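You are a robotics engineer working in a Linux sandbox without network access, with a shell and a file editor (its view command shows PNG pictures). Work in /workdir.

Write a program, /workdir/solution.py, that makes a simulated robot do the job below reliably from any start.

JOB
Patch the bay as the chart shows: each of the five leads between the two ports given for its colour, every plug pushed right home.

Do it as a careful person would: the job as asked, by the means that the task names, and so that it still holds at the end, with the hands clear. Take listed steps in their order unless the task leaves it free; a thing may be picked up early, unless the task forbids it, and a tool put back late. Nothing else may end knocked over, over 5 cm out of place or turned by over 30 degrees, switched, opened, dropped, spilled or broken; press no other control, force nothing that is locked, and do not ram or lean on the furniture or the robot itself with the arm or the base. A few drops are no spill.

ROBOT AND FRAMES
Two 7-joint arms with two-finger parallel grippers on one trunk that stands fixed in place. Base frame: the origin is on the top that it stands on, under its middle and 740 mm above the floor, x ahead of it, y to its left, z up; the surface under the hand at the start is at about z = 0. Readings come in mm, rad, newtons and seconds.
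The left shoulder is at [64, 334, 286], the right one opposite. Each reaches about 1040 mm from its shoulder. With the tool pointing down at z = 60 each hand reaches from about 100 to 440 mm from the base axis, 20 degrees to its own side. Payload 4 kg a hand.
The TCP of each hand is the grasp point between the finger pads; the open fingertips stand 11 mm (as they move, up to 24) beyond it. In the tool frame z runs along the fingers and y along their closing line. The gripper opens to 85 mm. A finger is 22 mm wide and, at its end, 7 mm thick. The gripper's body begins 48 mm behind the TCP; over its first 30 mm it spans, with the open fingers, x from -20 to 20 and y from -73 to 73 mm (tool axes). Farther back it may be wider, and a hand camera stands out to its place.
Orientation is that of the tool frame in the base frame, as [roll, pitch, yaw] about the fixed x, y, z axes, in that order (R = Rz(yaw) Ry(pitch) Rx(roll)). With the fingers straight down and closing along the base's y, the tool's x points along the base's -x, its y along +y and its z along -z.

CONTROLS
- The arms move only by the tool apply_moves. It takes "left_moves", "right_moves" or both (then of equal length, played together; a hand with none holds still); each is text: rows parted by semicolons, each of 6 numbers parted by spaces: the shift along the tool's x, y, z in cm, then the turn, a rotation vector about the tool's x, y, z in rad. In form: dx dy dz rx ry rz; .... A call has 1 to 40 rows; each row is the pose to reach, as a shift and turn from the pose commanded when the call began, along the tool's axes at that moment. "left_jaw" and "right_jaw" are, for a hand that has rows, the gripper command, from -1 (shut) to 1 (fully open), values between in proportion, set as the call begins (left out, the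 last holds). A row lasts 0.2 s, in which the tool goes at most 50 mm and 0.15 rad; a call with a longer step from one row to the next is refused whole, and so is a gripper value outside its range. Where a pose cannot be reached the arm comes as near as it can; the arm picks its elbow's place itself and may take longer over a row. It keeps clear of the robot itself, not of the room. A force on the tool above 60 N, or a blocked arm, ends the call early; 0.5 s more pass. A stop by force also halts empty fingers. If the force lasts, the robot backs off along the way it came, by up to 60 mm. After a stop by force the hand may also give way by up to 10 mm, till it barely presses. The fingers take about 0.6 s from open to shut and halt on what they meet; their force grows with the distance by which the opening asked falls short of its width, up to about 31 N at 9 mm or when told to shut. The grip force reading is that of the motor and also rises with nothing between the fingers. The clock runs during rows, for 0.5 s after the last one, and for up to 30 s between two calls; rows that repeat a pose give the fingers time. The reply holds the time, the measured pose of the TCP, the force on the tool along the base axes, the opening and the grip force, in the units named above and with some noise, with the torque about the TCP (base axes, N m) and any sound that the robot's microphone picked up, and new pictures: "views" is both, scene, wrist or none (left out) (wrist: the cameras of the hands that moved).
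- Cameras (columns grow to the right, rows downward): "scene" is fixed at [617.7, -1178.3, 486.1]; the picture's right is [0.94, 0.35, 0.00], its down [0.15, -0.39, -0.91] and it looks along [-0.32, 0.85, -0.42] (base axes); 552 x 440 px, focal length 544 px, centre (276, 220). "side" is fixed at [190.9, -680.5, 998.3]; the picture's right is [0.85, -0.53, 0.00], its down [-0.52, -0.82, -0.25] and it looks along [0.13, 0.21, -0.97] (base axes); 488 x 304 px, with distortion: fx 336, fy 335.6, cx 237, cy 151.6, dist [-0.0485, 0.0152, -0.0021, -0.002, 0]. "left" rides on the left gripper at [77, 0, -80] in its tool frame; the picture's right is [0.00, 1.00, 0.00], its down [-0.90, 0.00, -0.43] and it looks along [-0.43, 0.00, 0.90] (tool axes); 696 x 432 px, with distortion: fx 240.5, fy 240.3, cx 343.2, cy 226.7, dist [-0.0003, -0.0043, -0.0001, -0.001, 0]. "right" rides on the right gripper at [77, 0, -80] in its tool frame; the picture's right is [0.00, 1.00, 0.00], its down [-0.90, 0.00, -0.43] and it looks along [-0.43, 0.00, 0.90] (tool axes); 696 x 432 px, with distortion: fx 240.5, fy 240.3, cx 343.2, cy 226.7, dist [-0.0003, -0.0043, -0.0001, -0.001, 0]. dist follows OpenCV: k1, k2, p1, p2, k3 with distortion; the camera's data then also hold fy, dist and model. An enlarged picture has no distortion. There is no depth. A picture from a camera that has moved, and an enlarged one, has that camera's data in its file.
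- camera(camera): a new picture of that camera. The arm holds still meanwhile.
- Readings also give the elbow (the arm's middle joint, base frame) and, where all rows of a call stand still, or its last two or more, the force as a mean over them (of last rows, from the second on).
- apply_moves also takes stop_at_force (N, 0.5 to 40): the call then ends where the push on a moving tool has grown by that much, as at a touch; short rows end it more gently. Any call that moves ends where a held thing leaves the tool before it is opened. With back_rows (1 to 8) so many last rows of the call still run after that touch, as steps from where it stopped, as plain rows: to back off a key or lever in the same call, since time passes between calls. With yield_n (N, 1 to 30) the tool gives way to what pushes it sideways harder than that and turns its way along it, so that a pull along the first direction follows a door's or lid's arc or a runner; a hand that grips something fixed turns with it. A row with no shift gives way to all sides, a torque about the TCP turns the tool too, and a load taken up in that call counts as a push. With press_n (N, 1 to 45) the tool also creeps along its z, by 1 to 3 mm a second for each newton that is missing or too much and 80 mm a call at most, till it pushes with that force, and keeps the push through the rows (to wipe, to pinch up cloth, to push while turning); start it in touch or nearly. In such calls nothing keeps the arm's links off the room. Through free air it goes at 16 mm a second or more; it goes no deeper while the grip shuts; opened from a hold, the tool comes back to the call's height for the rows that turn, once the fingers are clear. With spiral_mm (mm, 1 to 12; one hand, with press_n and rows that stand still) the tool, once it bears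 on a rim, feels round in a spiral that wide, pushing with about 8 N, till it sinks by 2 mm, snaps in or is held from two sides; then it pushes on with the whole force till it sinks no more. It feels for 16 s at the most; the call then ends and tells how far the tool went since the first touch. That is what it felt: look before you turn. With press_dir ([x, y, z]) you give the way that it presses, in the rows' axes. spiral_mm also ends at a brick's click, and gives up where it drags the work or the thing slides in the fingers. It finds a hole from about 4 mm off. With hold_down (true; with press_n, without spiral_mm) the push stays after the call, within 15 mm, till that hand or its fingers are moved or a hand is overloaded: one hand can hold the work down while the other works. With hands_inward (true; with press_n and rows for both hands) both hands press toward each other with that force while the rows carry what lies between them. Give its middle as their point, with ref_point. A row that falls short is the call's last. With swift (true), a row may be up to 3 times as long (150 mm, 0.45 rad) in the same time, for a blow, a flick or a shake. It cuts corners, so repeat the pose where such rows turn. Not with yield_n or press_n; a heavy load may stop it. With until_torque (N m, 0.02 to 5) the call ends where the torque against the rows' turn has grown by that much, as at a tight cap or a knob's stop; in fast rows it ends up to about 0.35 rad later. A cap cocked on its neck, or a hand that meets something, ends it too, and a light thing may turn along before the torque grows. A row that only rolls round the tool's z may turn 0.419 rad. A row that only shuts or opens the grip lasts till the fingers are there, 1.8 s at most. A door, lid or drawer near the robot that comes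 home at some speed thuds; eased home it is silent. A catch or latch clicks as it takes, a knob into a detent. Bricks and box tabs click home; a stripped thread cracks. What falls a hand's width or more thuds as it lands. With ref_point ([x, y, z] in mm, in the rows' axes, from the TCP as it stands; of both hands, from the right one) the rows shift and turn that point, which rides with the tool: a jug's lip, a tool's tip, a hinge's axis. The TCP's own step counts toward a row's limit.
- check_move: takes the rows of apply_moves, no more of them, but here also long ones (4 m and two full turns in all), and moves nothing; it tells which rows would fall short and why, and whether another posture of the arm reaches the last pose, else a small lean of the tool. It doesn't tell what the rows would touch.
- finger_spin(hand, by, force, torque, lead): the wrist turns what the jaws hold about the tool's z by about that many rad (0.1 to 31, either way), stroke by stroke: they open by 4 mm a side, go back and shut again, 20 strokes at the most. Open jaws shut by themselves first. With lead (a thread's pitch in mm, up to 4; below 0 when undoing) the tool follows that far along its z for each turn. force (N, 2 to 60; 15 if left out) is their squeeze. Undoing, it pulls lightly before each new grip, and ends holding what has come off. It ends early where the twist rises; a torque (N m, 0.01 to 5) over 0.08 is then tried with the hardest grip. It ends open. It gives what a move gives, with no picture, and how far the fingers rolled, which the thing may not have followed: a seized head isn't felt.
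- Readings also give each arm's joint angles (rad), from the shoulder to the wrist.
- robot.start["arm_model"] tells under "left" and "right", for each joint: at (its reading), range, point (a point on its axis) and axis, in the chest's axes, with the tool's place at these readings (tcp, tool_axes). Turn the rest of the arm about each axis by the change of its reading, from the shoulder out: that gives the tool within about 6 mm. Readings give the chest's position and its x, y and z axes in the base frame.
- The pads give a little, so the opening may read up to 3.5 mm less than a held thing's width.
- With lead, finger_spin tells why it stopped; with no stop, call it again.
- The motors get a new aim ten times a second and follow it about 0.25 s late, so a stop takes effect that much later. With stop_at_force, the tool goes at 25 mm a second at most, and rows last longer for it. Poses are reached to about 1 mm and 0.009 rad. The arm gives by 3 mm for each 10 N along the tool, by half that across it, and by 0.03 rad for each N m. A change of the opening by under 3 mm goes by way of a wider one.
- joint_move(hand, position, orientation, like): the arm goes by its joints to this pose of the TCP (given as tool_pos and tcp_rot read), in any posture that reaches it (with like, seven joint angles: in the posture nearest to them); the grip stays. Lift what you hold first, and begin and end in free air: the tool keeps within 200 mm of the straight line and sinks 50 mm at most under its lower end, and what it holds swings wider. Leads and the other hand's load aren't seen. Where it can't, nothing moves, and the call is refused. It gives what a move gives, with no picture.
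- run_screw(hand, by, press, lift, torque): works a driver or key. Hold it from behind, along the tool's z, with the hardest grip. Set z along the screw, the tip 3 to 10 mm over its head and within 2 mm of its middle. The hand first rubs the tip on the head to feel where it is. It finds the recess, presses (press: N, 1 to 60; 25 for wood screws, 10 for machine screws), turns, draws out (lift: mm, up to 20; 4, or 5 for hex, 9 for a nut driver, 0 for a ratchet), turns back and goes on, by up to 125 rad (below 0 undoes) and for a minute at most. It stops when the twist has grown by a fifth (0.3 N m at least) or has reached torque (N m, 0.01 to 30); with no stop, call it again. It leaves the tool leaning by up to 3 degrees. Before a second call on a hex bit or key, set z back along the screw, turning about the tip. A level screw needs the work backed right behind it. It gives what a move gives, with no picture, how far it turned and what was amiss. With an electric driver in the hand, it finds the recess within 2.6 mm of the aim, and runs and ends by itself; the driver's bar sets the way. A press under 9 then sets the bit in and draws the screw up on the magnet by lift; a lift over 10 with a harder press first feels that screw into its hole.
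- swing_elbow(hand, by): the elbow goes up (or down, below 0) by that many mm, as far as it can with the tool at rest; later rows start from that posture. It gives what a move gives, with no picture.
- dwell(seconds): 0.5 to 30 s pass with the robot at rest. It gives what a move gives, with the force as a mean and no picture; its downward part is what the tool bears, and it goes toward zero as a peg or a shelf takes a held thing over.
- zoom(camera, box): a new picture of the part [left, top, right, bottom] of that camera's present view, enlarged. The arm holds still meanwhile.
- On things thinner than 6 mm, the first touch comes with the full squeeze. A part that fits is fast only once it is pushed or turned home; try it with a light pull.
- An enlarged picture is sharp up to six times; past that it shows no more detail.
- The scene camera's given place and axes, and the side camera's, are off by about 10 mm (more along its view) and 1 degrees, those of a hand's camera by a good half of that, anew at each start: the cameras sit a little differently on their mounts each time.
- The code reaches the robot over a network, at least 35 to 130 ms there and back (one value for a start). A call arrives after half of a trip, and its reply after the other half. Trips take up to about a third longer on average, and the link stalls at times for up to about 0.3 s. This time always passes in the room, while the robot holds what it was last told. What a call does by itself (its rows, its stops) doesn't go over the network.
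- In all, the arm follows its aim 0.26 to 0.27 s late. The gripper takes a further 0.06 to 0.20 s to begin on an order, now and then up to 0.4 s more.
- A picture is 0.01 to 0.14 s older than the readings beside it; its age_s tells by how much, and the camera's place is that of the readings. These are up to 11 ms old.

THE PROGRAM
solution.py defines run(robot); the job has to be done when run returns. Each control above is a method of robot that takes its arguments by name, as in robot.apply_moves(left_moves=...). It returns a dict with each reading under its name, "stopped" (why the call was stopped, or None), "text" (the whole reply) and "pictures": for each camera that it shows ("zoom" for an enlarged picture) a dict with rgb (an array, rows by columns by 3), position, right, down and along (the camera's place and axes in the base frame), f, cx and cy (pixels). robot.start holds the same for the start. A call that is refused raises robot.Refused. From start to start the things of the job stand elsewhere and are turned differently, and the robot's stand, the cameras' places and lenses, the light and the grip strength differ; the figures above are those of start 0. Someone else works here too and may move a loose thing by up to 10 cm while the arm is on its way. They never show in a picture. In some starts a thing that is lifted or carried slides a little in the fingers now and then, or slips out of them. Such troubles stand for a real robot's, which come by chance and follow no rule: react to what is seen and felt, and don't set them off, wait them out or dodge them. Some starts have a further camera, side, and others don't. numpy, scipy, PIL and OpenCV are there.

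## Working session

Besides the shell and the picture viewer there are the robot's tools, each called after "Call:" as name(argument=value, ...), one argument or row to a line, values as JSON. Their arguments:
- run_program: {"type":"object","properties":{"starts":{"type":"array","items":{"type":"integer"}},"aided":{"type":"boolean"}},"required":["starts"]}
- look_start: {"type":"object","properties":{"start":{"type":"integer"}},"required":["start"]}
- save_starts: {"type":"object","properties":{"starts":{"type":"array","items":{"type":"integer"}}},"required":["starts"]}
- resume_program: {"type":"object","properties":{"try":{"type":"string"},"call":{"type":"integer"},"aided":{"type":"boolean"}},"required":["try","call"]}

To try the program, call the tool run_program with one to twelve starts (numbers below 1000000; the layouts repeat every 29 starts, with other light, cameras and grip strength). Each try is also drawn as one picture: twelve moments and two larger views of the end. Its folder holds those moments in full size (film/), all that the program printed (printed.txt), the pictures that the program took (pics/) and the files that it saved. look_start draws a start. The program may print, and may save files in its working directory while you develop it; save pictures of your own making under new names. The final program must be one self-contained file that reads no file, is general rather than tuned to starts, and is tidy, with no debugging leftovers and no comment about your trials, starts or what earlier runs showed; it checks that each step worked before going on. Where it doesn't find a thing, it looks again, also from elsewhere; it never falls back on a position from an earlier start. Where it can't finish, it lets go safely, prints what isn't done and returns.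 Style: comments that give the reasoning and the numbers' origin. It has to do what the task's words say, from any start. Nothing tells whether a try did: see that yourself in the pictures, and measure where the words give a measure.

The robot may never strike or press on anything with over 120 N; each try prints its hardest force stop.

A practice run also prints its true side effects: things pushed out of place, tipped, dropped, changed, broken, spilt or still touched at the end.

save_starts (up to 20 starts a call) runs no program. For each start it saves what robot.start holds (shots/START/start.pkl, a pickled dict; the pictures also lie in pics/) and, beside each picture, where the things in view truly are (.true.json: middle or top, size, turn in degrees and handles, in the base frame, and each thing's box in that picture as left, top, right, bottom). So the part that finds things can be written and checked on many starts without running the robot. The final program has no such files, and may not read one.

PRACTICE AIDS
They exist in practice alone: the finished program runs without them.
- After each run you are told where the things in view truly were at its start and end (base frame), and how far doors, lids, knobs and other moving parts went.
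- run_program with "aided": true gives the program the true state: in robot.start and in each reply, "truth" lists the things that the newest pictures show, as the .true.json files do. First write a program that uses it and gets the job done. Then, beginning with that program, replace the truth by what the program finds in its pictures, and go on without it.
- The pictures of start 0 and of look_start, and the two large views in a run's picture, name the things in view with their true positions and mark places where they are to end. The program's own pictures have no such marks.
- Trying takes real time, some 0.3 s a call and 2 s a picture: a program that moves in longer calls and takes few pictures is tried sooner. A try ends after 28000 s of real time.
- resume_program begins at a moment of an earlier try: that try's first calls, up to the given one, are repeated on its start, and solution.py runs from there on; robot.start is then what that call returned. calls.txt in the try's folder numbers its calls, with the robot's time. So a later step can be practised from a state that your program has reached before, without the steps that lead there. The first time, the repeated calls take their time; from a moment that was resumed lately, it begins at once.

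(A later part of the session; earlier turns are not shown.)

```bash
cd /workdir; wc -l dev/p1_core.py dev/p2_see.py dev/p3_plan.py dev/p4_job.py dev/dbg.py; cat dev/build.sh; cat dev/ed.py; cat dev/p1_core.py
```

```text
  465 dev/p1_core.py
  320 dev/p2_see.py
  249 dev/p3_plan.py
  513 dev/p4_job.py
  114 dev/dbg.py
 1661 total
#!/bin/bash
cd /workdir
cat dev/p1_core.py dev/p2_see.py dev/p3_plan.py dev/p4_job.py $([ "$1" = final ] || echo dev/dbg.py) > solution.py
python -m py_compile solution.py && wc -l solution.py
P1,P2,P3,P4,DB=('/workdir/dev/%s.py'%n for n in ('p1_core','p2_see','p3_plan','p4_job','dbg'))
def sub(path, old, new):
    s=open(path).read(); assert s.count(old)==1, (path, s.count(old), old); open(path,'w').write(s.replace(old,new))
def between(path, a, b, new):
    s=open(path).read(); i=s.index(a); j=s.index(b,i); open(path,'w').write(s[:i]+new+s[j:])
"""Patch the bay as the chart shows, with the right arm and its hand camera.

The camera is first calibrated on the bay's own ports and the chart is read.
Then, plug by plug: survey the table, look closely at the next plug, grip its
barrel (or first lift it into the open by its cord, if it lies badly), carry it
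to its port, aim by sight and push until it snaps. Every move near the bay
stops at a light touch, because the bay stands loose and must not be dragged.
Lengths are in mm, angles in rad, forces in N.
"""
import collections
import contextlib
import functools
import itertools
import re

import cv2
import numpy as np
from scipy.optimize import least_squares
from scipy.spatial.transform import Rotation

UP = np.array([0.0, 0.0, 1.0])

# The bay's sizes, measured in calibrated pictures. Bay coordinates: x along the
# front from port 1 to port 12, y into the bay (0 on the front), z up.
BAY_LENGTH, BAY_DEPTH, BAY_HEIGHT = 483.0, 110.0, 88.0
PORT_X = np.r_[-209.5 + 37.0 * np.arange(6), 24.5 + 37.0 * np.arange(6)]
PORT_Z = 40.0
NUT_FLATS, NUT_HOLE = 13.4, 7.6
LABEL_X, LABEL_Z = (7.0, 227.0), (54.5, 83.5)  # the two white strips over the ports

# The arm. Its wrist stays between 243 mm (elbow folded) and 730 mm (stretched) from the shoulder.
SHOULDER = np.array([64.0, -334.0, 286.0])
WRIST_TO_TCP, WRIST_NEAREST, WRIST_FURTHEST = 309.5, 252.0, 685.0
POSTURE = np.array([0.8, 0.33, 1.05, 1.7, -0.15, 1.4, -2.8])  # as at the start, with the hand straight out; the elbow 90 mm inwards
TOUCH = 5.0  # N; five times the force reading's noise, and a third of what drags the bay
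SAFE_Z = 125.0  # a TCP this high keeps the fingertips 13 mm over the bay


class Trouble(Exception):
    """A step did not work out."""


def unit(v):
    return v / np.linalg.norm(v)


def level(v):
    return unit(v * [1, 1, 0])


def turn(rotvec):
    return Rotation.from_rotvec(rotvec).as_matrix()


def rotvec(matrix):
    return Rotation.from_matrix(matrix).as_rotvec()


def heading(angle):
    return np.stack([np.cos(angle), np.sin(angle), np.zeros_like(angle, float)], -1)


def angle_between(a, b):
    """The turn about the vertical from a to b."""
    return np.arctan2(np.cross(a, b)[..., 2], np.sum((a * b)[..., :2], -1))


def apart(a, b):
    """The distance as seen from above."""
    return np.linalg.norm((a - b)[..., :2], axis=-1)


def grip_axes(ahead, tilt=0.0, roll=0.0):
    """Tool axes for fingers that close across the level direction `ahead`,
    with the camera behind them. tilt leans the wrist back, roll leans it to
    the right."""
    z = np.sin(tilt) * ahead - np.cos(tilt) * UP
    x = -np.cos(tilt) * ahead - np.sin(tilt) * UP
    return turn(ahead * roll) @ np.c_[x, np.cross(z, x), z]


# ---------------------------------------------------------------- pictures

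class View:
    """One picture with its camera. `mount` is the camera's error on its
    mount: a shift and a rotation vector in the camera's own axes."""

    def __init__(self, picture, mount):
        self.rgb = np.ascontiguousarray(picture["rgb"])
        self.size = np.array(self.rgb.shape[1::-1])
        self.focal = np.array([picture["f"], picture.get("fy", picture["f"])])
        # The given centre counts from the picture's corner, arrays from the first pixel's middle.
        self.centre = np.array([picture["cx"], picture["cy"]]) - 0.5
        self.dist = np.array(picture.get("dist", np.zeros(5)), float)
        u, _, vt = np.linalg.svd(np.c_[picture["right"], picture["down"], picture["along"]])
        self.given_axes = u @ vt
        self.given_place = np.array(picture["position"], float)
        self.remount(mount)

    def remount(self, mount):
        self.place = self.given_place + self.given_axes @ mount[:3]
        self.axes = self.given_axes @ turn(mount[3:])

    def project(self, points):
        d = (points - self.place) @ self.axes
        depth = np.maximum(d[..., 2], 1e-3)
        x, y = d[..., 0] / depth, d[..., 1] / depth
        if self.dist.any():
            k1, k2, p1, p2 = self.dist[:4]
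            r2 = np.minimum(x * x + y * y, 4.0)  # the lens model only holds within the picture
            radial = 1 + k1 * r2 + k2 * r2 * r2
            x, y = (x * radial + 2 * p1 * x * y + p2 * (r2 + 2 * x * x),
                    y * radial + p1 * (r2 + 2 * y * y) + 2 * p2 * x * y)
        return np.clip(np.stack([x, y], -1) * self.focal + self.centre, -1e4, 1e4)

    def holds(self, pixels, margin=1.0):
        return np.all((pixels >= margin) & (pixels <= self.size - 1 - margin), -1)

    def sample(self, points, image=None):
        """The picture's values at a 2-D grid of points, and where they lie inside it."""
        pixels = self.project(points).astype(np.float32)
        values = cv2.remap(self.rgb if image is None else image, pixels[..., 0], pixels[..., 1],
                           cv2.INTER_LINEAR, borderMode=cv2.BORDER_REPLICATE)
        return values, self.holds(pixels)

    def outline(self, points):
        """The pixels that the convex body with these corners covers."""
        mask = np.zeros(self.rgb.shape[:2], np.uint8)
        cv2.fillConvexPoly(mask, cv2.convexHull(np.round(self.project(points) * 4).astype(np.int32)), 1, shift=2)
        return mask > 0


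def grid(origin, across, along, xs, ys):
    return origin + np.asarray(xs)[None, :, None] * across + np.asarray(ys)[:, None, None] * along


# --------------------------------------------------------------------- arm

def fingertip(gap):
    """How far the fingertips stand beyond the TCP: 11 mm when open, 24 when shut."""
    return 11 + 13 * np.sqrt(max(1 - (gap / 86) ** 2, 0))


def wrist_distance(place, axes):
    return np.linalg.norm(place - WRIST_TO_TCP * axes[:, 2] - SHOULDER)


def winding(place, axes):
    """The hand's heading, counted counter-clockwise from the arm's own. The last
    joint allows about -0.2 to 5.4."""
    return (angle_between(place - WRIST_TO_TCP * axes[:, 2] - SHOULDER, -axes[:, 0]) + 0.6) % (2 * np.pi) - 0.6


def eased(place, axes):
    """The same pose, leant away from the shoulder or towards it as far as the elbow needs."""
    away = turn(np.cross(UP, level(place - SHOULDER)) * 0.02)
    for _ in range(45):
        distance = wrist_distance(place, axes)
        if WRIST_NEAREST <= distance <= WRIST_FURTHEST:
            break
        axes = (away if distance < WRIST_NEAREST else away.T) @ axes
    return place, axes


class Arm:
    """An arm, moved to poses (place, axes) in the base frame."""

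    def __init__(self, robot, side):
        self.robot, self.side = robot, side
        self.mount = np.zeros(6)
        self.take(robot.start)
        self.first = (self.view, self.place, self.axes)

    def take(self, reply):
        self.place = np.array(reply[self.side + "_tool_pos"], float)
        self.axes = Rotation.from_euler("xyz", reply[self.side + "_tcp_rot"]).as_matrix()
        self.force = np.array(reply[self.side + "_wrist_force"], float)
        self.gap = float(reply[self.side + "_finger_gap"])
        self.elbow, self.joints = np.array(reply[self.side + "_elbow"]), np.array(reply[self.side + "_joint angles"])
        self.winding = winding(self.place, self.axes)  # the last joint tells whether the hand is a whole turn further
        self.winding += 2 * np.pi * round((self.joints[6] - POSTURE[6] - self.winding) / (2 * np.pi))
        self.stopped = reply["stopped"]
        self.snapped = bool(re.search(r"heard:.*snap", reply["text"]))
        picture = (reply.get("pictures") or {}).get(self.side)
        self.view = View(picture, self.mount) if picture else None

    def rows(self, poses, step, hold=0):
        """Rows through the poses. They count from the measured pose, so each
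        move also takes out what the last one missed."""
        rows, last = [], np.zeros(6)
        for place, axes in poses:
            goal = np.r_[self.axes.T @ (place - self.place), rotvec(self.axes.T @ axes)]
            count = int(np.ceil(max(np.linalg.norm((goal - last)[:3]) / step,
                                    np.linalg.norm((goal - last)[3:]) / 0.12, 1)))
            rows += [last + (goal - last) * (k + 1) / count for k in range(count)]
            last = goal
        return [" ".join("%.5f" % v for v in np.r_[row[:3] / 10, row[3:]]) for row in rows + [last] * hold]

    def follow(self, poses, guard=None, hold=0, gap=None, look=False, **options):
        """Go through the poses; with a guard, slowly and only until the push has
        grown by so many N. Returns whether the move ran to its end."""
        rows = self.rows(poses, 40 if guard is None else 20, max(hold, look))  # a picture needs the arm at rest
        if len(rows) > 40:  # too many for one call
            half = poses[:len(poses) // 2] or [eased((self.place + poses[0][0]) / 2, self.axes)]
            return (self.follow(half, guard, gap=gap) and np.linalg.norm(self.place - half[-1][0]) < 25
                    and self.follow(poses[len(poses) // 2:], guard, hold, look=look))
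        if guard is not None:
            options["stop_at_force"] = float(guard)
        if gap is not None:
            options[self.side + "_jaw"] = float(np.clip(gap / 42.5 - 1, -1, 1))
        if look:
            options["views"] = "wrist"
        self.take(self.robot.apply_moves(**{self.side + "_moves": ";".join(rows)}, **options))
        return not self.stopped

    def go(self, poses, **options):
        """Follow the poses, and insist on getting there."""
        for way in (poses, poses[-1:]):  # a fast move may end some mm off
            if not self.follow(way, **options):
                raise Trouble("the hand met something on its way")
            if self.is_at(*poses[-1], slack=5 if "look" in options else 1):  # a picture knows where it was taken
                return
        raise Trouble("the arm fell short of a pose")

    def is_at(self, place, axes, slack=1):
        """The arm stops short without a word where it would meet the robot's body."""
        return np.linalg.norm(self.place - place) < 6 * slack and np.linalg.norm(rotvec(self.axes.T @ axes)) < 0.06 * slack

    def has_barrel(self):
        return 11 < self.gap < 16  # a gripped barrel reads 14, a cord 3.5

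    def is_twisted(self):
        """The elbow wanders as the hand goes round in loops, and takes the other joints towards their limits."""
        outwards = level(self.place - WRIST_TO_TCP * self.axes[:, 2] - SHOULDER)
        return self.joints[1] < 0 or not 30 < np.cross(outwards, self.elbow - SHOULDER)[2] < 190

    def untwist(self):
        like = POSTURE + np.r_[angle_between(heading(0), self.place - SHOULDER), np.zeros(5), winding(self.place, self.axes)]
        self.take(self.robot.joint_move(hand=self.side, position=self.place.tolist(), like=like.tolist(),
                                        orientation=Rotation.from_matrix(self.axes).as_euler("xyz").tolist()))

    def set_gap(self, gap):
        self.follow([(self.place, self.axes)], gap=gap, hold=3)

    def press(self, way, force):
        """Push along a direction until the held thing goes no further, feeling round for a hole if it meets a rim."""
        self.follow([(self.place, self.axes)], hold=2, press_n=force, spiral_mm=4, press_dir=(self.axes.T @ way).tolist())

    def rise(self, first=()):
        """Go up to the safe height. A taut cord clings to the rubber pads and would drag the
        bay along, so wherever something pulls, the hand gives way to it and sinks a little."""
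        for _ in range(6):
            if self.place[2] > SAFE_Z - 3 and np.linalg.norm(self.force) < 3.5:
                return
            if np.linalg.norm(self.force[:2]) > 2:
                self.follow([(self.place + level(self.force) * 15 - UP * np.clip(self.place[2] - 45, 0, 30), self.axes)],
                            guard=2 * TOUCH)
                first = ()
            place = first[-1][0] if first else self.place
            self.follow([*first, eased(np.r_[place[:2], max(place[2], SAFE_Z)], self.axes)], guard=TOUCH - 1)
            first = ()

    def hover(self, place, axes, **options):
        """Go to a pose over the top of everything, turning the way that the last joint allows."""
        self.rise()
        swing = winding(place, axes) - self.winding
        for _ in range(int(abs(swing) / 2)):
            self.follow([eased((self.place + place) / 2, turn(UP * np.sign(swing) * 1.8) @ self.axes)])
        self.go([(place, axes)], **options)

    def reaches(self, poses):
        """Whether the robot says that it could go through these poses from here."""
        swing = winding(*poses[0]) - self.winding
        vias = [eased((self.place + poses[0][0]) / 2, turn(UP * swing * share) @ self.axes) for share in (0.3, 0.6)]
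        rows, last = [], np.zeros(3)
        for place, axes in vias * bool(abs(swing) > 2) + poses:
            spin = rotvec(self.axes.T @ axes)
            if np.linalg.norm(spin - last) > np.pi:  # the same turn, counted the other way round
                spin -= 2 * np.pi * unit(spin)
            rows.append(" ".join("%.5f" % v for v in np.r_[self.axes.T @ (place - self.place) / 10, spin]))
            last = spin
        return "short" not in self.robot.check_move(**{self.side + "_moves": ";".join(rows)})["text"]

    def zoom(self, points, times):
        """A picture round some points, enlarged so many times or as far as they all show."""
        view, place, axes = self.first  # the camera rides on the hand, so any picture tells where a point shows
        view.remount(self.mount)
        pixels = view.project(place + (np.atleast_2d(points) - self.place) @ self.axes @ axes.T)
        half = view.size / 2 * np.clip((np.ptp(pixels, axis=0) / view.size).max(), 1 / times, 1)
        middle = np.clip((pixels.min(0) + pixels.max(0)) / 2, half, view.size - half)
        box = [int(v) for v in np.r_[middle - half, middle + half]]
        return View(self.robot.zoom(camera=self.side, box=box)["pictures"]["zoom"], self.mount)

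    def shown(self, view, slack):
        """Where the hand itself may show in its picture: the pads, their links
        and the body, as slices (half width in x, y from, y to, z) grown by `slack`."""
        mask = np.zeros(view.rgb.shape[:2], bool)
        tip, half = fingertip(self.gap), self.gap / 2
        for side in (-1, 1):
            for slices in ([(11, half, half + 14, tip), (11, half, half + 14, tip - 38)],
                           [(19, half - 1, half + 20, tip - 36), (19, 5, 73, -55), (19, half, half + 32, tip - 45)],
                           [(30, 0, 40, -50), (38, 0, 73, -72)]):
                box = [(x * (width + slack), side * y, z + slack) for width, inner, outer, z in slices
                       for x in (-1, 1) for y in (inner - slack, outer + slack)]
                mask |= view.outline(self.place + np.array(box) @ self.axes.T)
        return mask


# --------------------------------------------------------------------- bay

class Bay:
    """The bay's frame: the middle of its front's lower edge and its turn."""

    def __init__(self, x, y, yaw):
        self.numbers = np.array([x, y, yaw])
        self.origin = np.array([x, y, 0.0])
        self.along = heading(yaw)
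        self.inward = heading(yaw + np.pi / 2)
        self.axes = np.c_[self.along, self.inward, UP]

    def point(self, x, y, z):
        return self.origin + self.axes @ np.array([x, y, z], float)

    def local(self, points):
        return (points - self.origin) @ self.axes

    def port(self, index):
        return self.point(PORT_X[index], 0, PORT_Z)

    def corners(self):
        return np.array([self.point(x, y, z) for x in (-BAY_LENGTH / 2, BAY_LENGTH / 2)
                         for y in (0, BAY_DEPTH) for z in (0, BAY_HEIGHT)])

    def moved_from(self, other):
        return np.linalg.norm(self.corners() - other.corners(), axis=1).max()


def darkness(view, hidden):
    """1 where a picture with the bay in it is as black as the bay, -1 where it is not, 0 where hidden."""
    light = np.log(cv2.GaussianBlur(view.rgb.max(2).astype(np.float32), (0, 0), 1.0) + 4)
    black, usual = np.percentile(light[~hidden], [4, 60])
    return np.clip((black + 0.45 * (usual - black) - light) * 5, -1, 1).astype(np.float32) * ~hidden


def fit_outline(view, dark, guesses):
    """Shift the bay, from each guess, until its outline covers the most black and its
    labels the least. Returns the best fit, or None if what that covers is not the bay."""
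    def parts(trial):
        labels = np.zeros(dark.shape, bool)
        if trial.local(view.place)[1] < 0:
            for side in (-1, 1):
                labels |= view.outline(np.array([trial.point(side * x, 0, z) for x in LABEL_X for z in LABEL_Z]))
        return dark[view.outline(trial.corners()) & ~labels], dark[labels]

    def score(trial):
        box, labels = parts(trial)
        return box.sum() - labels.sum()

    def climb(bay):
        for size in (16, 8, 4, 2, 1):
            changes = np.array([[*bay.along[:2], 0], [*bay.inward[:2], 0], [0, 0, 2 / BAY_LENGTH]]) * size
            for _ in range(10):
                best = max([bay] + [Bay(*(bay.numbers + change)) for change in (*changes, *-changes)], key=score)
                if best is bay:
                    break
                bay = best
        return bay

    bay = max(map(climb, guesses), key=score)
    box = parts(bay)[0]
    return bay if np.sum(box > 0) > max(3000, 2 * np.sum(box < 0)) else None


def find_bay(view, hidden):
    """The black box of the bay's size anywhere in a picture from above, or None."""
    dark = darkness(view, hidden)
    # A bar of the bay's size is turned in steps over a 5 mm map at two thirds of the bay's height.
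    steps = np.arange(-700, 700, 5.0)
    middle = np.r_[view.place[:2], 60.0]
    plan, inside = view.sample(grid(middle, heading(0), heading(np.pi / 2), steps, steps), dark)
    plan[~inside] = 0
    x, y = np.meshgrid(np.arange(-56, 57) * 5.0, np.arange(-56, 57) * 5.0)
    best = (-np.inf,)
    for yaw in np.radians(np.arange(0, 180, 6)):
        beyond = np.maximum(np.abs(x * np.cos(yaw) + y * np.sin(yaw)) - BAY_LENGTH / 2,
                            np.abs(y * np.cos(yaw) - x * np.sin(yaw)) - BAY_DEPTH / 2)
        bar = (beyond < 0) - 0.7 * ((beyond > 15) & (beyond < 40))
        _, score, _, spot = cv2.minMaxLoc(cv2.filter2D(plan, -1, bar.astype(np.float32)))
        best = max(best, (score, yaw, spot))
    _, yaw, spot = best
    centre = middle + np.r_[steps[spot[0]], steps[spot[1]], 0]
    if heading(yaw + np.pi / 2) @ (centre - SHOULDER) < 0:  # the front is the side towards the arm
        yaw -= np.pi
    # The bar only covers the black top, which seems to lie the further back the lower it is seen from.
    fronts = [centre - heading(yaw + np.pi / 2) * (BAY_DEPTH / 2 + shift) for shift in (-30, -10, 10, 30)]
    return fit_outline(view, dark, [Bay(*front[:2], yaw) for front in fronts])


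def find_nuts(view, bay, reach, ports=(0, 11)):
    """Centres of the hexagon nuts within `reach` of a stretch of the port row
    (as bay x, bay z, match), from the picture laid flat on the bay's front."""
    cell = 0.33
    xs = np.arange(PORT_X[ports[0]] - reach - 12, PORT_X[ports[-1]] + reach + 12, cell)
    zs = np.arange(PORT_Z - reach - 12, PORT_Z + reach + 12, cell)
    front, inside = view.sample(grid(bay.origin, bay.along, UP, xs, zs), view.rgb.astype(np.float32).mean(2))
    half = int(10 / cell)
    x, z = np.meshgrid(np.arange(-half, half + 1) * cell, np.arange(-half, half + 1) * cell)
    flat = np.max([np.abs(x * np.cos(a) + z * np.sin(a)) for a in np.radians([0, 60, 120])], 0)
    nut = np.clip((NUT_FLATS / 2 - flat) / cell + 0.5, 0, 1)
    nut *= np.clip((np.hypot(x, z) - NUT_HOLE / 2) / cell + 0.5, 0, 1)
    match = cv2.matchTemplate(front, cv2.GaussianBlur(nut.astype(np.float32), (0, 0), 0.6 / cell), cv2.TM_CCOEFF_NORMED)
    whole = cv2.erode(inside.astype(np.uint8), np.ones((2 * half + 1,) * 2, np.uint8))[half:-half, half:-half] > 0
    peaks = (match == cv2.dilate(match, np.ones((31, 31), np.uint8))) & (match > 0.6) & whole
    nuts = []
    for row, col in np.argwhere(peaks[1:-1, 1:-1]) + 1:
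        offsets = [0.5 * (a - c) / min(a - 2 * b + c, -1e-9)
                   for a, b, c in (match[row, col - 1:col + 2], match[row - 1:row + 2, col])]
        nuts.append((xs[col + half] + offsets[0] * cell, zs[row + half] + offsets[1] * cell, match[row, col]))
    return np.array(nuts).reshape(-1, 3)


def number_ports(view, bay):
    """Sightings (view, port, pixel) of the ports where the bay is only roughly
    known: the wider gap between ports 6 and 7 and the row's ends tell which is which."""
    nuts = find_nuts(view, bay, 35)
    nuts = nuts[nuts[:, 2] > 0.78]  # a nut matches with about 0.95, the printed O of "OUT" with 0.73
    best = (0, [])
    for first, index, scale in itertools.product(nuts, range(len(PORT_X)), np.arange(0.85, 1.16, 0.02)):
        off = np.abs(nuts[:, 0, None] - first[0] - (PORT_X - PORT_X[index]) * scale)
        near = (off.min(1) < 5) & (np.abs(nuts[:, 1] - first[1]) < 4 + 0.06 * np.abs(nuts[:, 0] - first[0]))
        best = max(best, (np.sum(6 - off.min(1)[near]), list(zip(np.flatnonzero(near), off.argmin(1)[near]))))
    return [(view, port, view.project(bay.point(nuts[k, 0], 0, nuts[k, 1]))) for k, port in best[1]]


def sight_ports(view, bay, reach):
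    """Sightings of the ports whose nuts show clearly within `reach` of their expected places."""
    sightings = []
    for x, z, match in find_nuts(view, bay, reach):
        port = int(np.argmin(np.abs(PORT_X - x)))
        if match > 0.86 and np.hypot(x - PORT_X[port], z - PORT_Z) < reach:
            sightings.append((view, port, view.project(bay.point(x, 0, z))))
    return sightings


def fit_bay(sightings, bay, mount, free_mount):
    """The bay's pose, and if free the camera's mounting error, that best explain
    the sightings. Returns both and the mean miss in mm."""
    views = list({id(view): view for view, _, _ in sightings}.values())
    groups = [(view, np.array([i for v, i, _ in sightings if v is view]),
               np.array([p for v, _, p in sightings if v is view])) for view in views]

    def misses(numbers):
        trial, out = Bay(*numbers[:3]), []
        for view, indices, pixels in groups:
            view.remount(numbers[3:] if free_mount else mount)
            ports = trial.origin + PORT_X[indices, None] * trial.along + PORT_Z * UP
            depth = np.clip((ports - view.place) @ view.axes[:, 2], 50, 400)
            out.append((view.project(ports) - pixels) * depth[:, None] / view.focal)
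        # The mount is good to some 6 mm and 0.6 degrees, a sighting to 0.15 mm.
        return np.r_[np.concatenate(out).ravel(), numbers[3:] / np.repeat([6.0, 0.01], 3) * 0.15]

    fit = least_squares(misses, np.r_[bay.numbers, mount], loss="soft_l1", f_scale=0.3,
                        x_scale=[1, 1, 0.005, 1, 1, 1, 0.005, 0.005, 0.005])
    miss = np.linalg.norm(misses(fit.x)[:-6].reshape(-1, 2), axis=1).mean()
    return Bay(*fit.x[:3]), (fit.x[3:] if free_mount else mount), miss
```

```bash
cd /workdir; cat dev/p3_plan.py
```

```text
# ---------------------------------------------------------------- planning

PAD, FINGER = 22.0, 7.0  # a fingertip's width and thickness
PLUG_GAP, CORD_GAP = 22.0, 13.0  # openings that leave 4 mm on either side of a barrel and of a cord
# (tilt, roll) of the hand, the liked ones first. A slight lean backwards keeps the knuckles off
# the bay and lets the camera see past the pin. Past 0.2 of roll one pad misses the barrel.
LEANS = sorted(itertools.product((0.08, 0, -0.1, 0.2, -0.2, 0.35, -0.3, -0.4), (0, 0.1, -0.1, 0.2, -0.2)),
               key=lambda lean: abs(lean[0] - 0.08) + 2 * abs(lean[1]))


@functools.cache
def hand_points(gap):
    """Points that fill the hand, in the tool frame."""
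    tip, half = fingertip(gap), gap / 2
    boxes = [(-11, 11, half, half + FINGER, tip - 6, tip, 5),  # x, y and z from and to, and the points' spacing
             (-11, 11, half, half + 14, tip - 38, tip - 6, 6),
             (-19.5, 19.5, 0, half + 20, tip - 45, tip - 36, 8),
             (-19.5, 19.5, 0, half + 32, -48, tip - 45, 8),
             (-20, 20, 0, 65, -78, -48, 12),
             (-68, 40, 0, 50, -135, -85, 25),
             (55, 100, 0, 25, -100, -65, 25)]  # the camera
    points = np.array([point for *ends, step in boxes for point in itertools.product(
        *(np.linspace(low, high, int(np.ceil((high - low) / step)) + 1) for low, high in zip(ends[::2], ends[1::2])))])
    return np.r_[points, points * [1, -1, 1]]


def hand_room(bay, filled, place, axes, gap):
    """How far the hand stays from the bay, from the plugs in the `filled` ports and
    from the chart. All count as standing on the table, so this holds for the way down too."""
    x, y, z = bay.local(place + hand_points(round(gap)) @ axes.T).T
    blocks = [(0, BAY_LENGTH / 2, 0, BAY_DEPTH, BAY_HEIGHT), (0, 260, BAY_DEPTH + 15, 400, 340)]
    blocks += [(PORT_X[port], BARREL_RADIUS, -BARREL - TAIL, 0, PORT_Z + BARREL_RADIUS) for port in filled]
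    return min(np.max([np.abs(x - middle) - half, near - y, y - far, z - top], 0).min()
               for middle, half, near, far, top in blocks)


def axes_of_plug(ahead):
    """The axes of a plug between the pads, in the tool frame: ahead, to the right and down."""
    side = unit(np.cross([0, 0, 1.0], ahead))
    return np.c_[ahead, side, np.cross(ahead, side)]


def deepest(shoulder, ahead):
    """How far the pin of a plug, given in the tool frame, can go in before the hand meets the bay's front."""
    forward, _, down = ((hand_points(2 * int(BARREL_RADIUS)) - shoulder) @ axes_of_plug(ahead)).T
    return PIN - forward[PORT_Z - down < BAY_HEIGHT + 3].max()


def grip_pose(point, axes, gap, floor=0.8):
    """The pose with the point midway between the fingers and their lowest corner at the height `floor`."""
    corners = np.array([(x, y, fingertip(gap)) for x in (-PAD / 2, PAD / 2) for y in (-gap / 2 - FINGER, gap / 2 + FINGER)])
    height = floor - (corners @ axes[2]).min()
    return point + axes[:, 2] * (height - point[2]) / axes[2, 2], axes


def arch(ports):
    """Where a finished lead will lie, in bay x and y: 40 mm straight out of both
    plugs, then a V with what is left of the cord."""
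    left, right = PORT_X[ports[0]] + 12, PORT_X[ports[1]] - 12
    apex = -85 - np.sqrt(max((CORD / 2 - 45) ** 2 - ((right - left) / 2) ** 2, 0))
    corners = np.array([(left - 12, 0), (left - 12, -44), (left, -85), ((left + right) / 2, apex),
                        (right, -85), (right + 12, -44), (right + 12, 0)])
    return np.concatenate([np.linspace(a, b, 20) for a, b in zip(corners, corners[1:])]).astype(np.float32)


def lead_order(bay, chart, plugs):
    """The order of the leads in which the finished ones cover the waiting plugs least."""
    def cover(done, waiting):
        cost = 0.0
        for plug in plugs[waiting]:
            inside = cv2.pointPolygonTest(arch(chart[done]), tuple(bay.local(plug.at(22))[:2]), True)
            cost += np.clip((35 - abs(inside)) / 20, 0, 1) + 0.3 * (inside > 0)
        return cost

    costs = {pair: cover(*pair) for pair in itertools.permutations(plugs, 2)}
    return min(itertools.permutations(plugs), key=lambda order: sum(costs[pair] for pair in itertools.combinations(order, 2)))


class Grip:
    """A pose at the table with its opening, and the poses that draw the lead free from there."""

    def __init__(self, cost, point, pose, gap, draw):
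        self.cost, self.point, self.pose, self.gap, self.draw = cost, point, pose, gap, draw


def distances(mask):
    return cv2.distanceTransform((~mask).astype(np.uint8), cv2.DIST_L2, 3)


def lack(value, wanted):
    return np.maximum(wanted - value, 0)


def obstacles(plan, colour, plugs):
    """Where fingers cannot come down: on cords of other colours, on these plugs and where nothing is seen."""
    taken = ((plan.labels >= 0) & (plan.labels != colour)) | ~plan.known
    for plug in plugs:  # pins have no colour, and a barrel is high enough to meet the pad's thicker backing
        taken |= plan.stroke(plug.at(np.array([-PIN + 2, 0])), PIN_RADIUS + 1)
        taken |= plan.stroke(plug.at(np.array([8, BARREL - 8])), BARREL_RADIUS + 3)
    return taken


def landings(plan, taken):
    """Places all over the table for a plug's shoulder, its headings there, and how awkward each would be."""
    x, y, yaw = (a.ravel() for a in np.meshgrid(np.arange(-330, 260, 12), np.arange(-330, -70, 12), np.arange(-2, 2.1, 0.2)))
    shoulders = plan.bay.origin + np.c_[x, y, 0 * x] @ plan.bay.axes.T
    aheads = heading(yaw + np.pi / 2) @ plan.bay.axes.T
    space, table = distances(taken), distances(plan.off_table | ~plan.known)

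    def least(image, *backs):
        return np.min([plan.read(image, shoulders - aheads * back) for back in backs], 0)

    # The fingers need 20 mm beside the barrel's axis, and a plug lands up to 20 mm off.
    costs = lack(least(space, 10, 25, 40), 40) / 4 + lack(least(space, -30, -10, 60), 25) / 6 + lack(least(table, -30, 40), 30) / 2
    costs += 6 * lack(angle_between(shoulders - SHOULDER, aheads), 0.2) + lack(apart(shoulders - aheads * 25, SHOULDER), 300) / 20
    return shoulders, aheads, costs


def far_landing(plan, colour, port, other_port):
    """Where the far pin of a hanging lead should touch down when its other plug goes to `port`, and how
    awkward that is. The pin ends 320 mm from there, and the cord's bend turns the plug 0.55 towards the bay."""
    shoulders, aheads, costs = landings(plan, obstacles(plan, colour, [plug for plug in plan.plugs if plug.colour != colour]))
    pins, tail = shoulders + aheads * PIN, plan.bay.point(PORT_X[port], -BARREL - TAIL, 0)
    costs += np.abs(apart(pins, tail) - 320) / 8 + 12 * np.abs(angle_between(pins - tail, aheads) - 0.55 * np.sign(other_port - port))
    costs += lack(-plan.bay.local(pins)[:, 1], 200) / 10  # finished leads reach that far out
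    return pins[np.argmin(costs)], costs.min()


class Site:
    """The surroundings of one loose plug and its cord, and the ways to get hold of them."""

    def __init__(self, plan, filled, plug, failed):
        self.plan, self.bay, self.filled, self.plug, self.failed = plan, plan.bay, filled, plug, failed
        self.path = trace_lead(plan, plug)
        own = plan.stroke(self.path[1:9], BARREL_RADIUS + 3) | plan.stroke(self.path, 5)
        self.crossing = (plan.labels >= 0) & ~((plan.labels == plug.colour) & own)
        self.strung = plan.strung & (plan.labels != plug.colour)
        others = [other for other in plan.plugs if other.colour != plug.colour or apart(other.at(17), plug.at(17)) > 10]
        self.taken = obstacles(plan, plug.colour, others)
        self.space = distances(self.taken | self.crossing)

    def under_fingers(self, image, point, ahead, gap, drawn=0.0):
        """An image's values at the fingertips and between them, also on their way if they are drawn back."""
        where = spots(np.arange(-PAD / 2 - drawn, PAD / 2 + 1, 2), np.linspace(-gap / 2 - FINGER, gap / 2 + FINGER, 11))
        return self.plan.read(image, point + where @ np.array([ahead, np.cross(ahead, UP)]))

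    def free(self, point, ahead, gap):
        """How far everything else stays from the fingers. A cord that lay between them would be carried along."""
        if any(apart(point, spot) < 5 for spot in self.failed):
            return -1.0
        return self.under_fingers(self.space, point, ahead, gap).min()

    def allows(self, poses, gap):
        windings = np.array([winding(*pose) for pose in poses])
        return (windings.min() > -0.15 and windings.max() < 5.0 and np.abs(np.diff(windings)).max() < 2.6
                and all(wrist_distance(*pose) >= WRIST_NEAREST and hand_room(self.bay, self.filled, *pose, gap) >= 3
                        for pose in poses))

    def retreat(self, back):
        """How far the plug must be drawn back to come out from under what crosses it before the fingers."""
        ahead = np.arange(-PIN - 10, back - PAD / 2)
        band = self.plug.at(ahead)[:, None] + np.arange(-3, 4)[:, None] * self.plug.side
        covered = self.plan.read(self.crossing, band).mean(1) > 0.4
        return ahead[covered].max() + PIN + 20 if covered.any() else 0.0

    def pick_ups(self, port):
        """Grips from which the plug can go straight into a port, the best first. With the pads 27 mm
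        behind the shoulder they hold 18 mm of the barrel, and the knuckles stay off the bay when it is home."""
        plug, grips = self.plug, []
        # A plug that points away from the bay can only be turned clockwise, which would loop a cord that comes from the left.
        from_left = any(other < port and colour == plug.colour for other, colour in self.filled.items())
        if plug.score < 0.4 or not -2.3 < angle_between(self.bay.inward, plug.ahead) < (2.3 if from_left else 2.9):
            return []
        # Where the last joint does not turn far enough, the fingers come down askew and turn the plug as they shut.
        skew = min(lack(winding(plug.shoulder, grip_axes(level(plug.ahead))), 0.1), 0.55)
        ahead, gap = turn(UP * skew) @ level(plug.ahead), PLUG_GAP + 28 * skew
        for back in range(9, 31, 3):
            point = plug.at(back)
            free, retreat = self.free(point, ahead, gap), self.retreat(back)
            if free < 1.5:
                continue
            # Drawn 7 mm high, the fingertips pass over cords on the table; one that hangs from the bay needs 50 mm.
            if retreat and self.under_fingers(self.strung, point, ahead, 2 * BARREL_RADIUS + 6, retreat + 4).any():
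                draw = [UP * 50, UP * 60 - ahead * (retreat + 25)]
            else:
                draw = [UP * 7 - ahead * retreat]
            for tilt, roll in LEANS:
                place, axes = grip_pose(point, grip_axes(ahead, tilt, roll), gap, max(0.8, point[2] - 14))
                poses = [(place + shift, axes) for shift in (0, *draw)]
                # A port holds a plug that is half in, so that it can be gripped afresh for the rest of the way.
                if deepest(axes.T @ (point + ahead * back - place), axes.T @ ahead) >= PIN / 2 and self.allows(poses, gap):
                    cost = abs(back - 25) / 10 + 3 * abs(tilt - 0.08) + 6 * abs(roll) + lack(free, 7) / 3 + len(draw)
                    grips.append(Grip(cost, point, poses[0], gap, poses[1:]))
                    break
        return sorted(grips, key=lambda grip: grip.cost)

    def shifts(self, laid, near=None):
        """Grips along the lead that lift the plug out and lay it down in a better place, the best first.
        `laid` are places where that has not helped."""
        shoulders, aheads, landing_costs = landings(self.plan, self.taken)
        landing_costs += apart(shoulders, self.plug.shoulder) / 150
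        # The springy cord only stays as it is laid if it runs straight from the lead's bend to the plug.
        bend, leg = self.path[-1], len(self.path) * STRIDE
        crooked = 6 * np.abs(angle_between(shoulders - bend, aheads)) + lack(apart(shoulders, bend), 0.85 * leg) / 8
        table, clear = distances(self.plan.off_table | ~self.plan.known), distances(self.taken)
        seated = [self.bay.port(port) - self.bay.inward * (BARREL + TAIL)
                  for port, colour in self.filled.items() if colour == self.plug.colour]
        # A loose lead that is let go near the table's edge slides off; one that hangs from a port cannot.
        margin, grips = 15 if seated else 60, []
        for index in range(4, len(self.path) - 3, 2):
            point, ahead, back = self.path[index], level(self.path[index - 3] - self.path[index + 3]), index * STRIDE
            gap = PLUG_GAP if back < BARREL + TAIL + PAD / 2 else CORD_GAP
            free = self.free(point, ahead, gap)
            if (free < len(seated) or self.plan.read(self.plan.labels, point) != self.plug.colour
                    or self.plan.read(table, point) < 10 or (near is not None and apart(point, near) > 40)):
                continue
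            # The plug hangs from the fingers, touches down with its pin and trails behind as the hand sinks.
            ends = shoulders - aheads * back
            heights = np.full(len(ends), max(back + 15.0, 55.0))
            costs = landing_costs + lack(self.plan.read(table, ends), margin) + lack(apart(ends, SHOULDER), 230) / 15
            costs += lack(self.plan.read(clear, ends), 15) / 5 + lack(-self.bay.local(ends)[:, 1], 90)
            costs += crooked * (1 - back / leg) + sum(6 * (apart(ends, spot) < 60) for spot in laid)
            for tail in seated:  # 45 mm of the cord go into its bends
                rest, span = CORD + TAIL + BARREL - back - 45, np.maximum(apart(ends, tail), apart(point, tail))
                heights = np.clip(PORT_Z + np.sqrt(np.maximum(rest ** 2 - span ** 2, 0)), 55, heights)
                costs += lack(heights, back) / 25 + lack(rest, apart(ends, tail))
            best = int(np.argmin(costs))
            # Where the rest of the cord runs under a finished lead, lifting it would take that one along.
            threaded = min(self.plan.read(self.strung, self.path[index:]).sum(), 3)
            covered = gap == PLUG_GAP and self.retreat(back) > 0
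            crowded = np.mean(self.under_fingers(self.space, point, ahead, gap) < 1)  # a last resort
            # Even a poor landing leaves the plug on top, so a clean grip counts for more.
            cost = costs[best] / 2 + back / 60 + lack(free, 8) / 2.5 + threaded + 2 * covered + 20 * np.sqrt(crowded)
            cost += lack(140, back) / 15  # from further back, the other end rises too
            spin = turn(UP * angle_between(ahead, aheads[best]))
            backwards = np.clip(self.plan.read(table, point) - margin, 0, heights[best] / 4)
            for (tilt, roll), sense in itertools.product(LEANS, (1, -1)):
                if gap == CORD_GAP and abs(roll) > 0.1:  # the higher pad would miss a cord
                    continue
                place, axes = grip_pose(point, grip_axes(sense * ahead, tilt, roll), gap)
                end = ends[best] + spin @ (place - point) + UP * (point[2] + (4 if back < BARREL else 10))
                draw = [eased(place + UP * heights[best] - ahead * backwards, axes),
                        eased(end + UP * heights[best] + aheads[best] * 0.3 * back, spin @ axes), eased(end, spin @ axes)]
                if self.allows([(place, axes), *draw], gap):
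                    grips.append(Grip(cost + 2 * abs(tilt - 0.08) + 4 * abs(roll), point, (place, axes), gap, draw))
                    break
        return sorted(grips, key=lambda grip: grip.cost)
```

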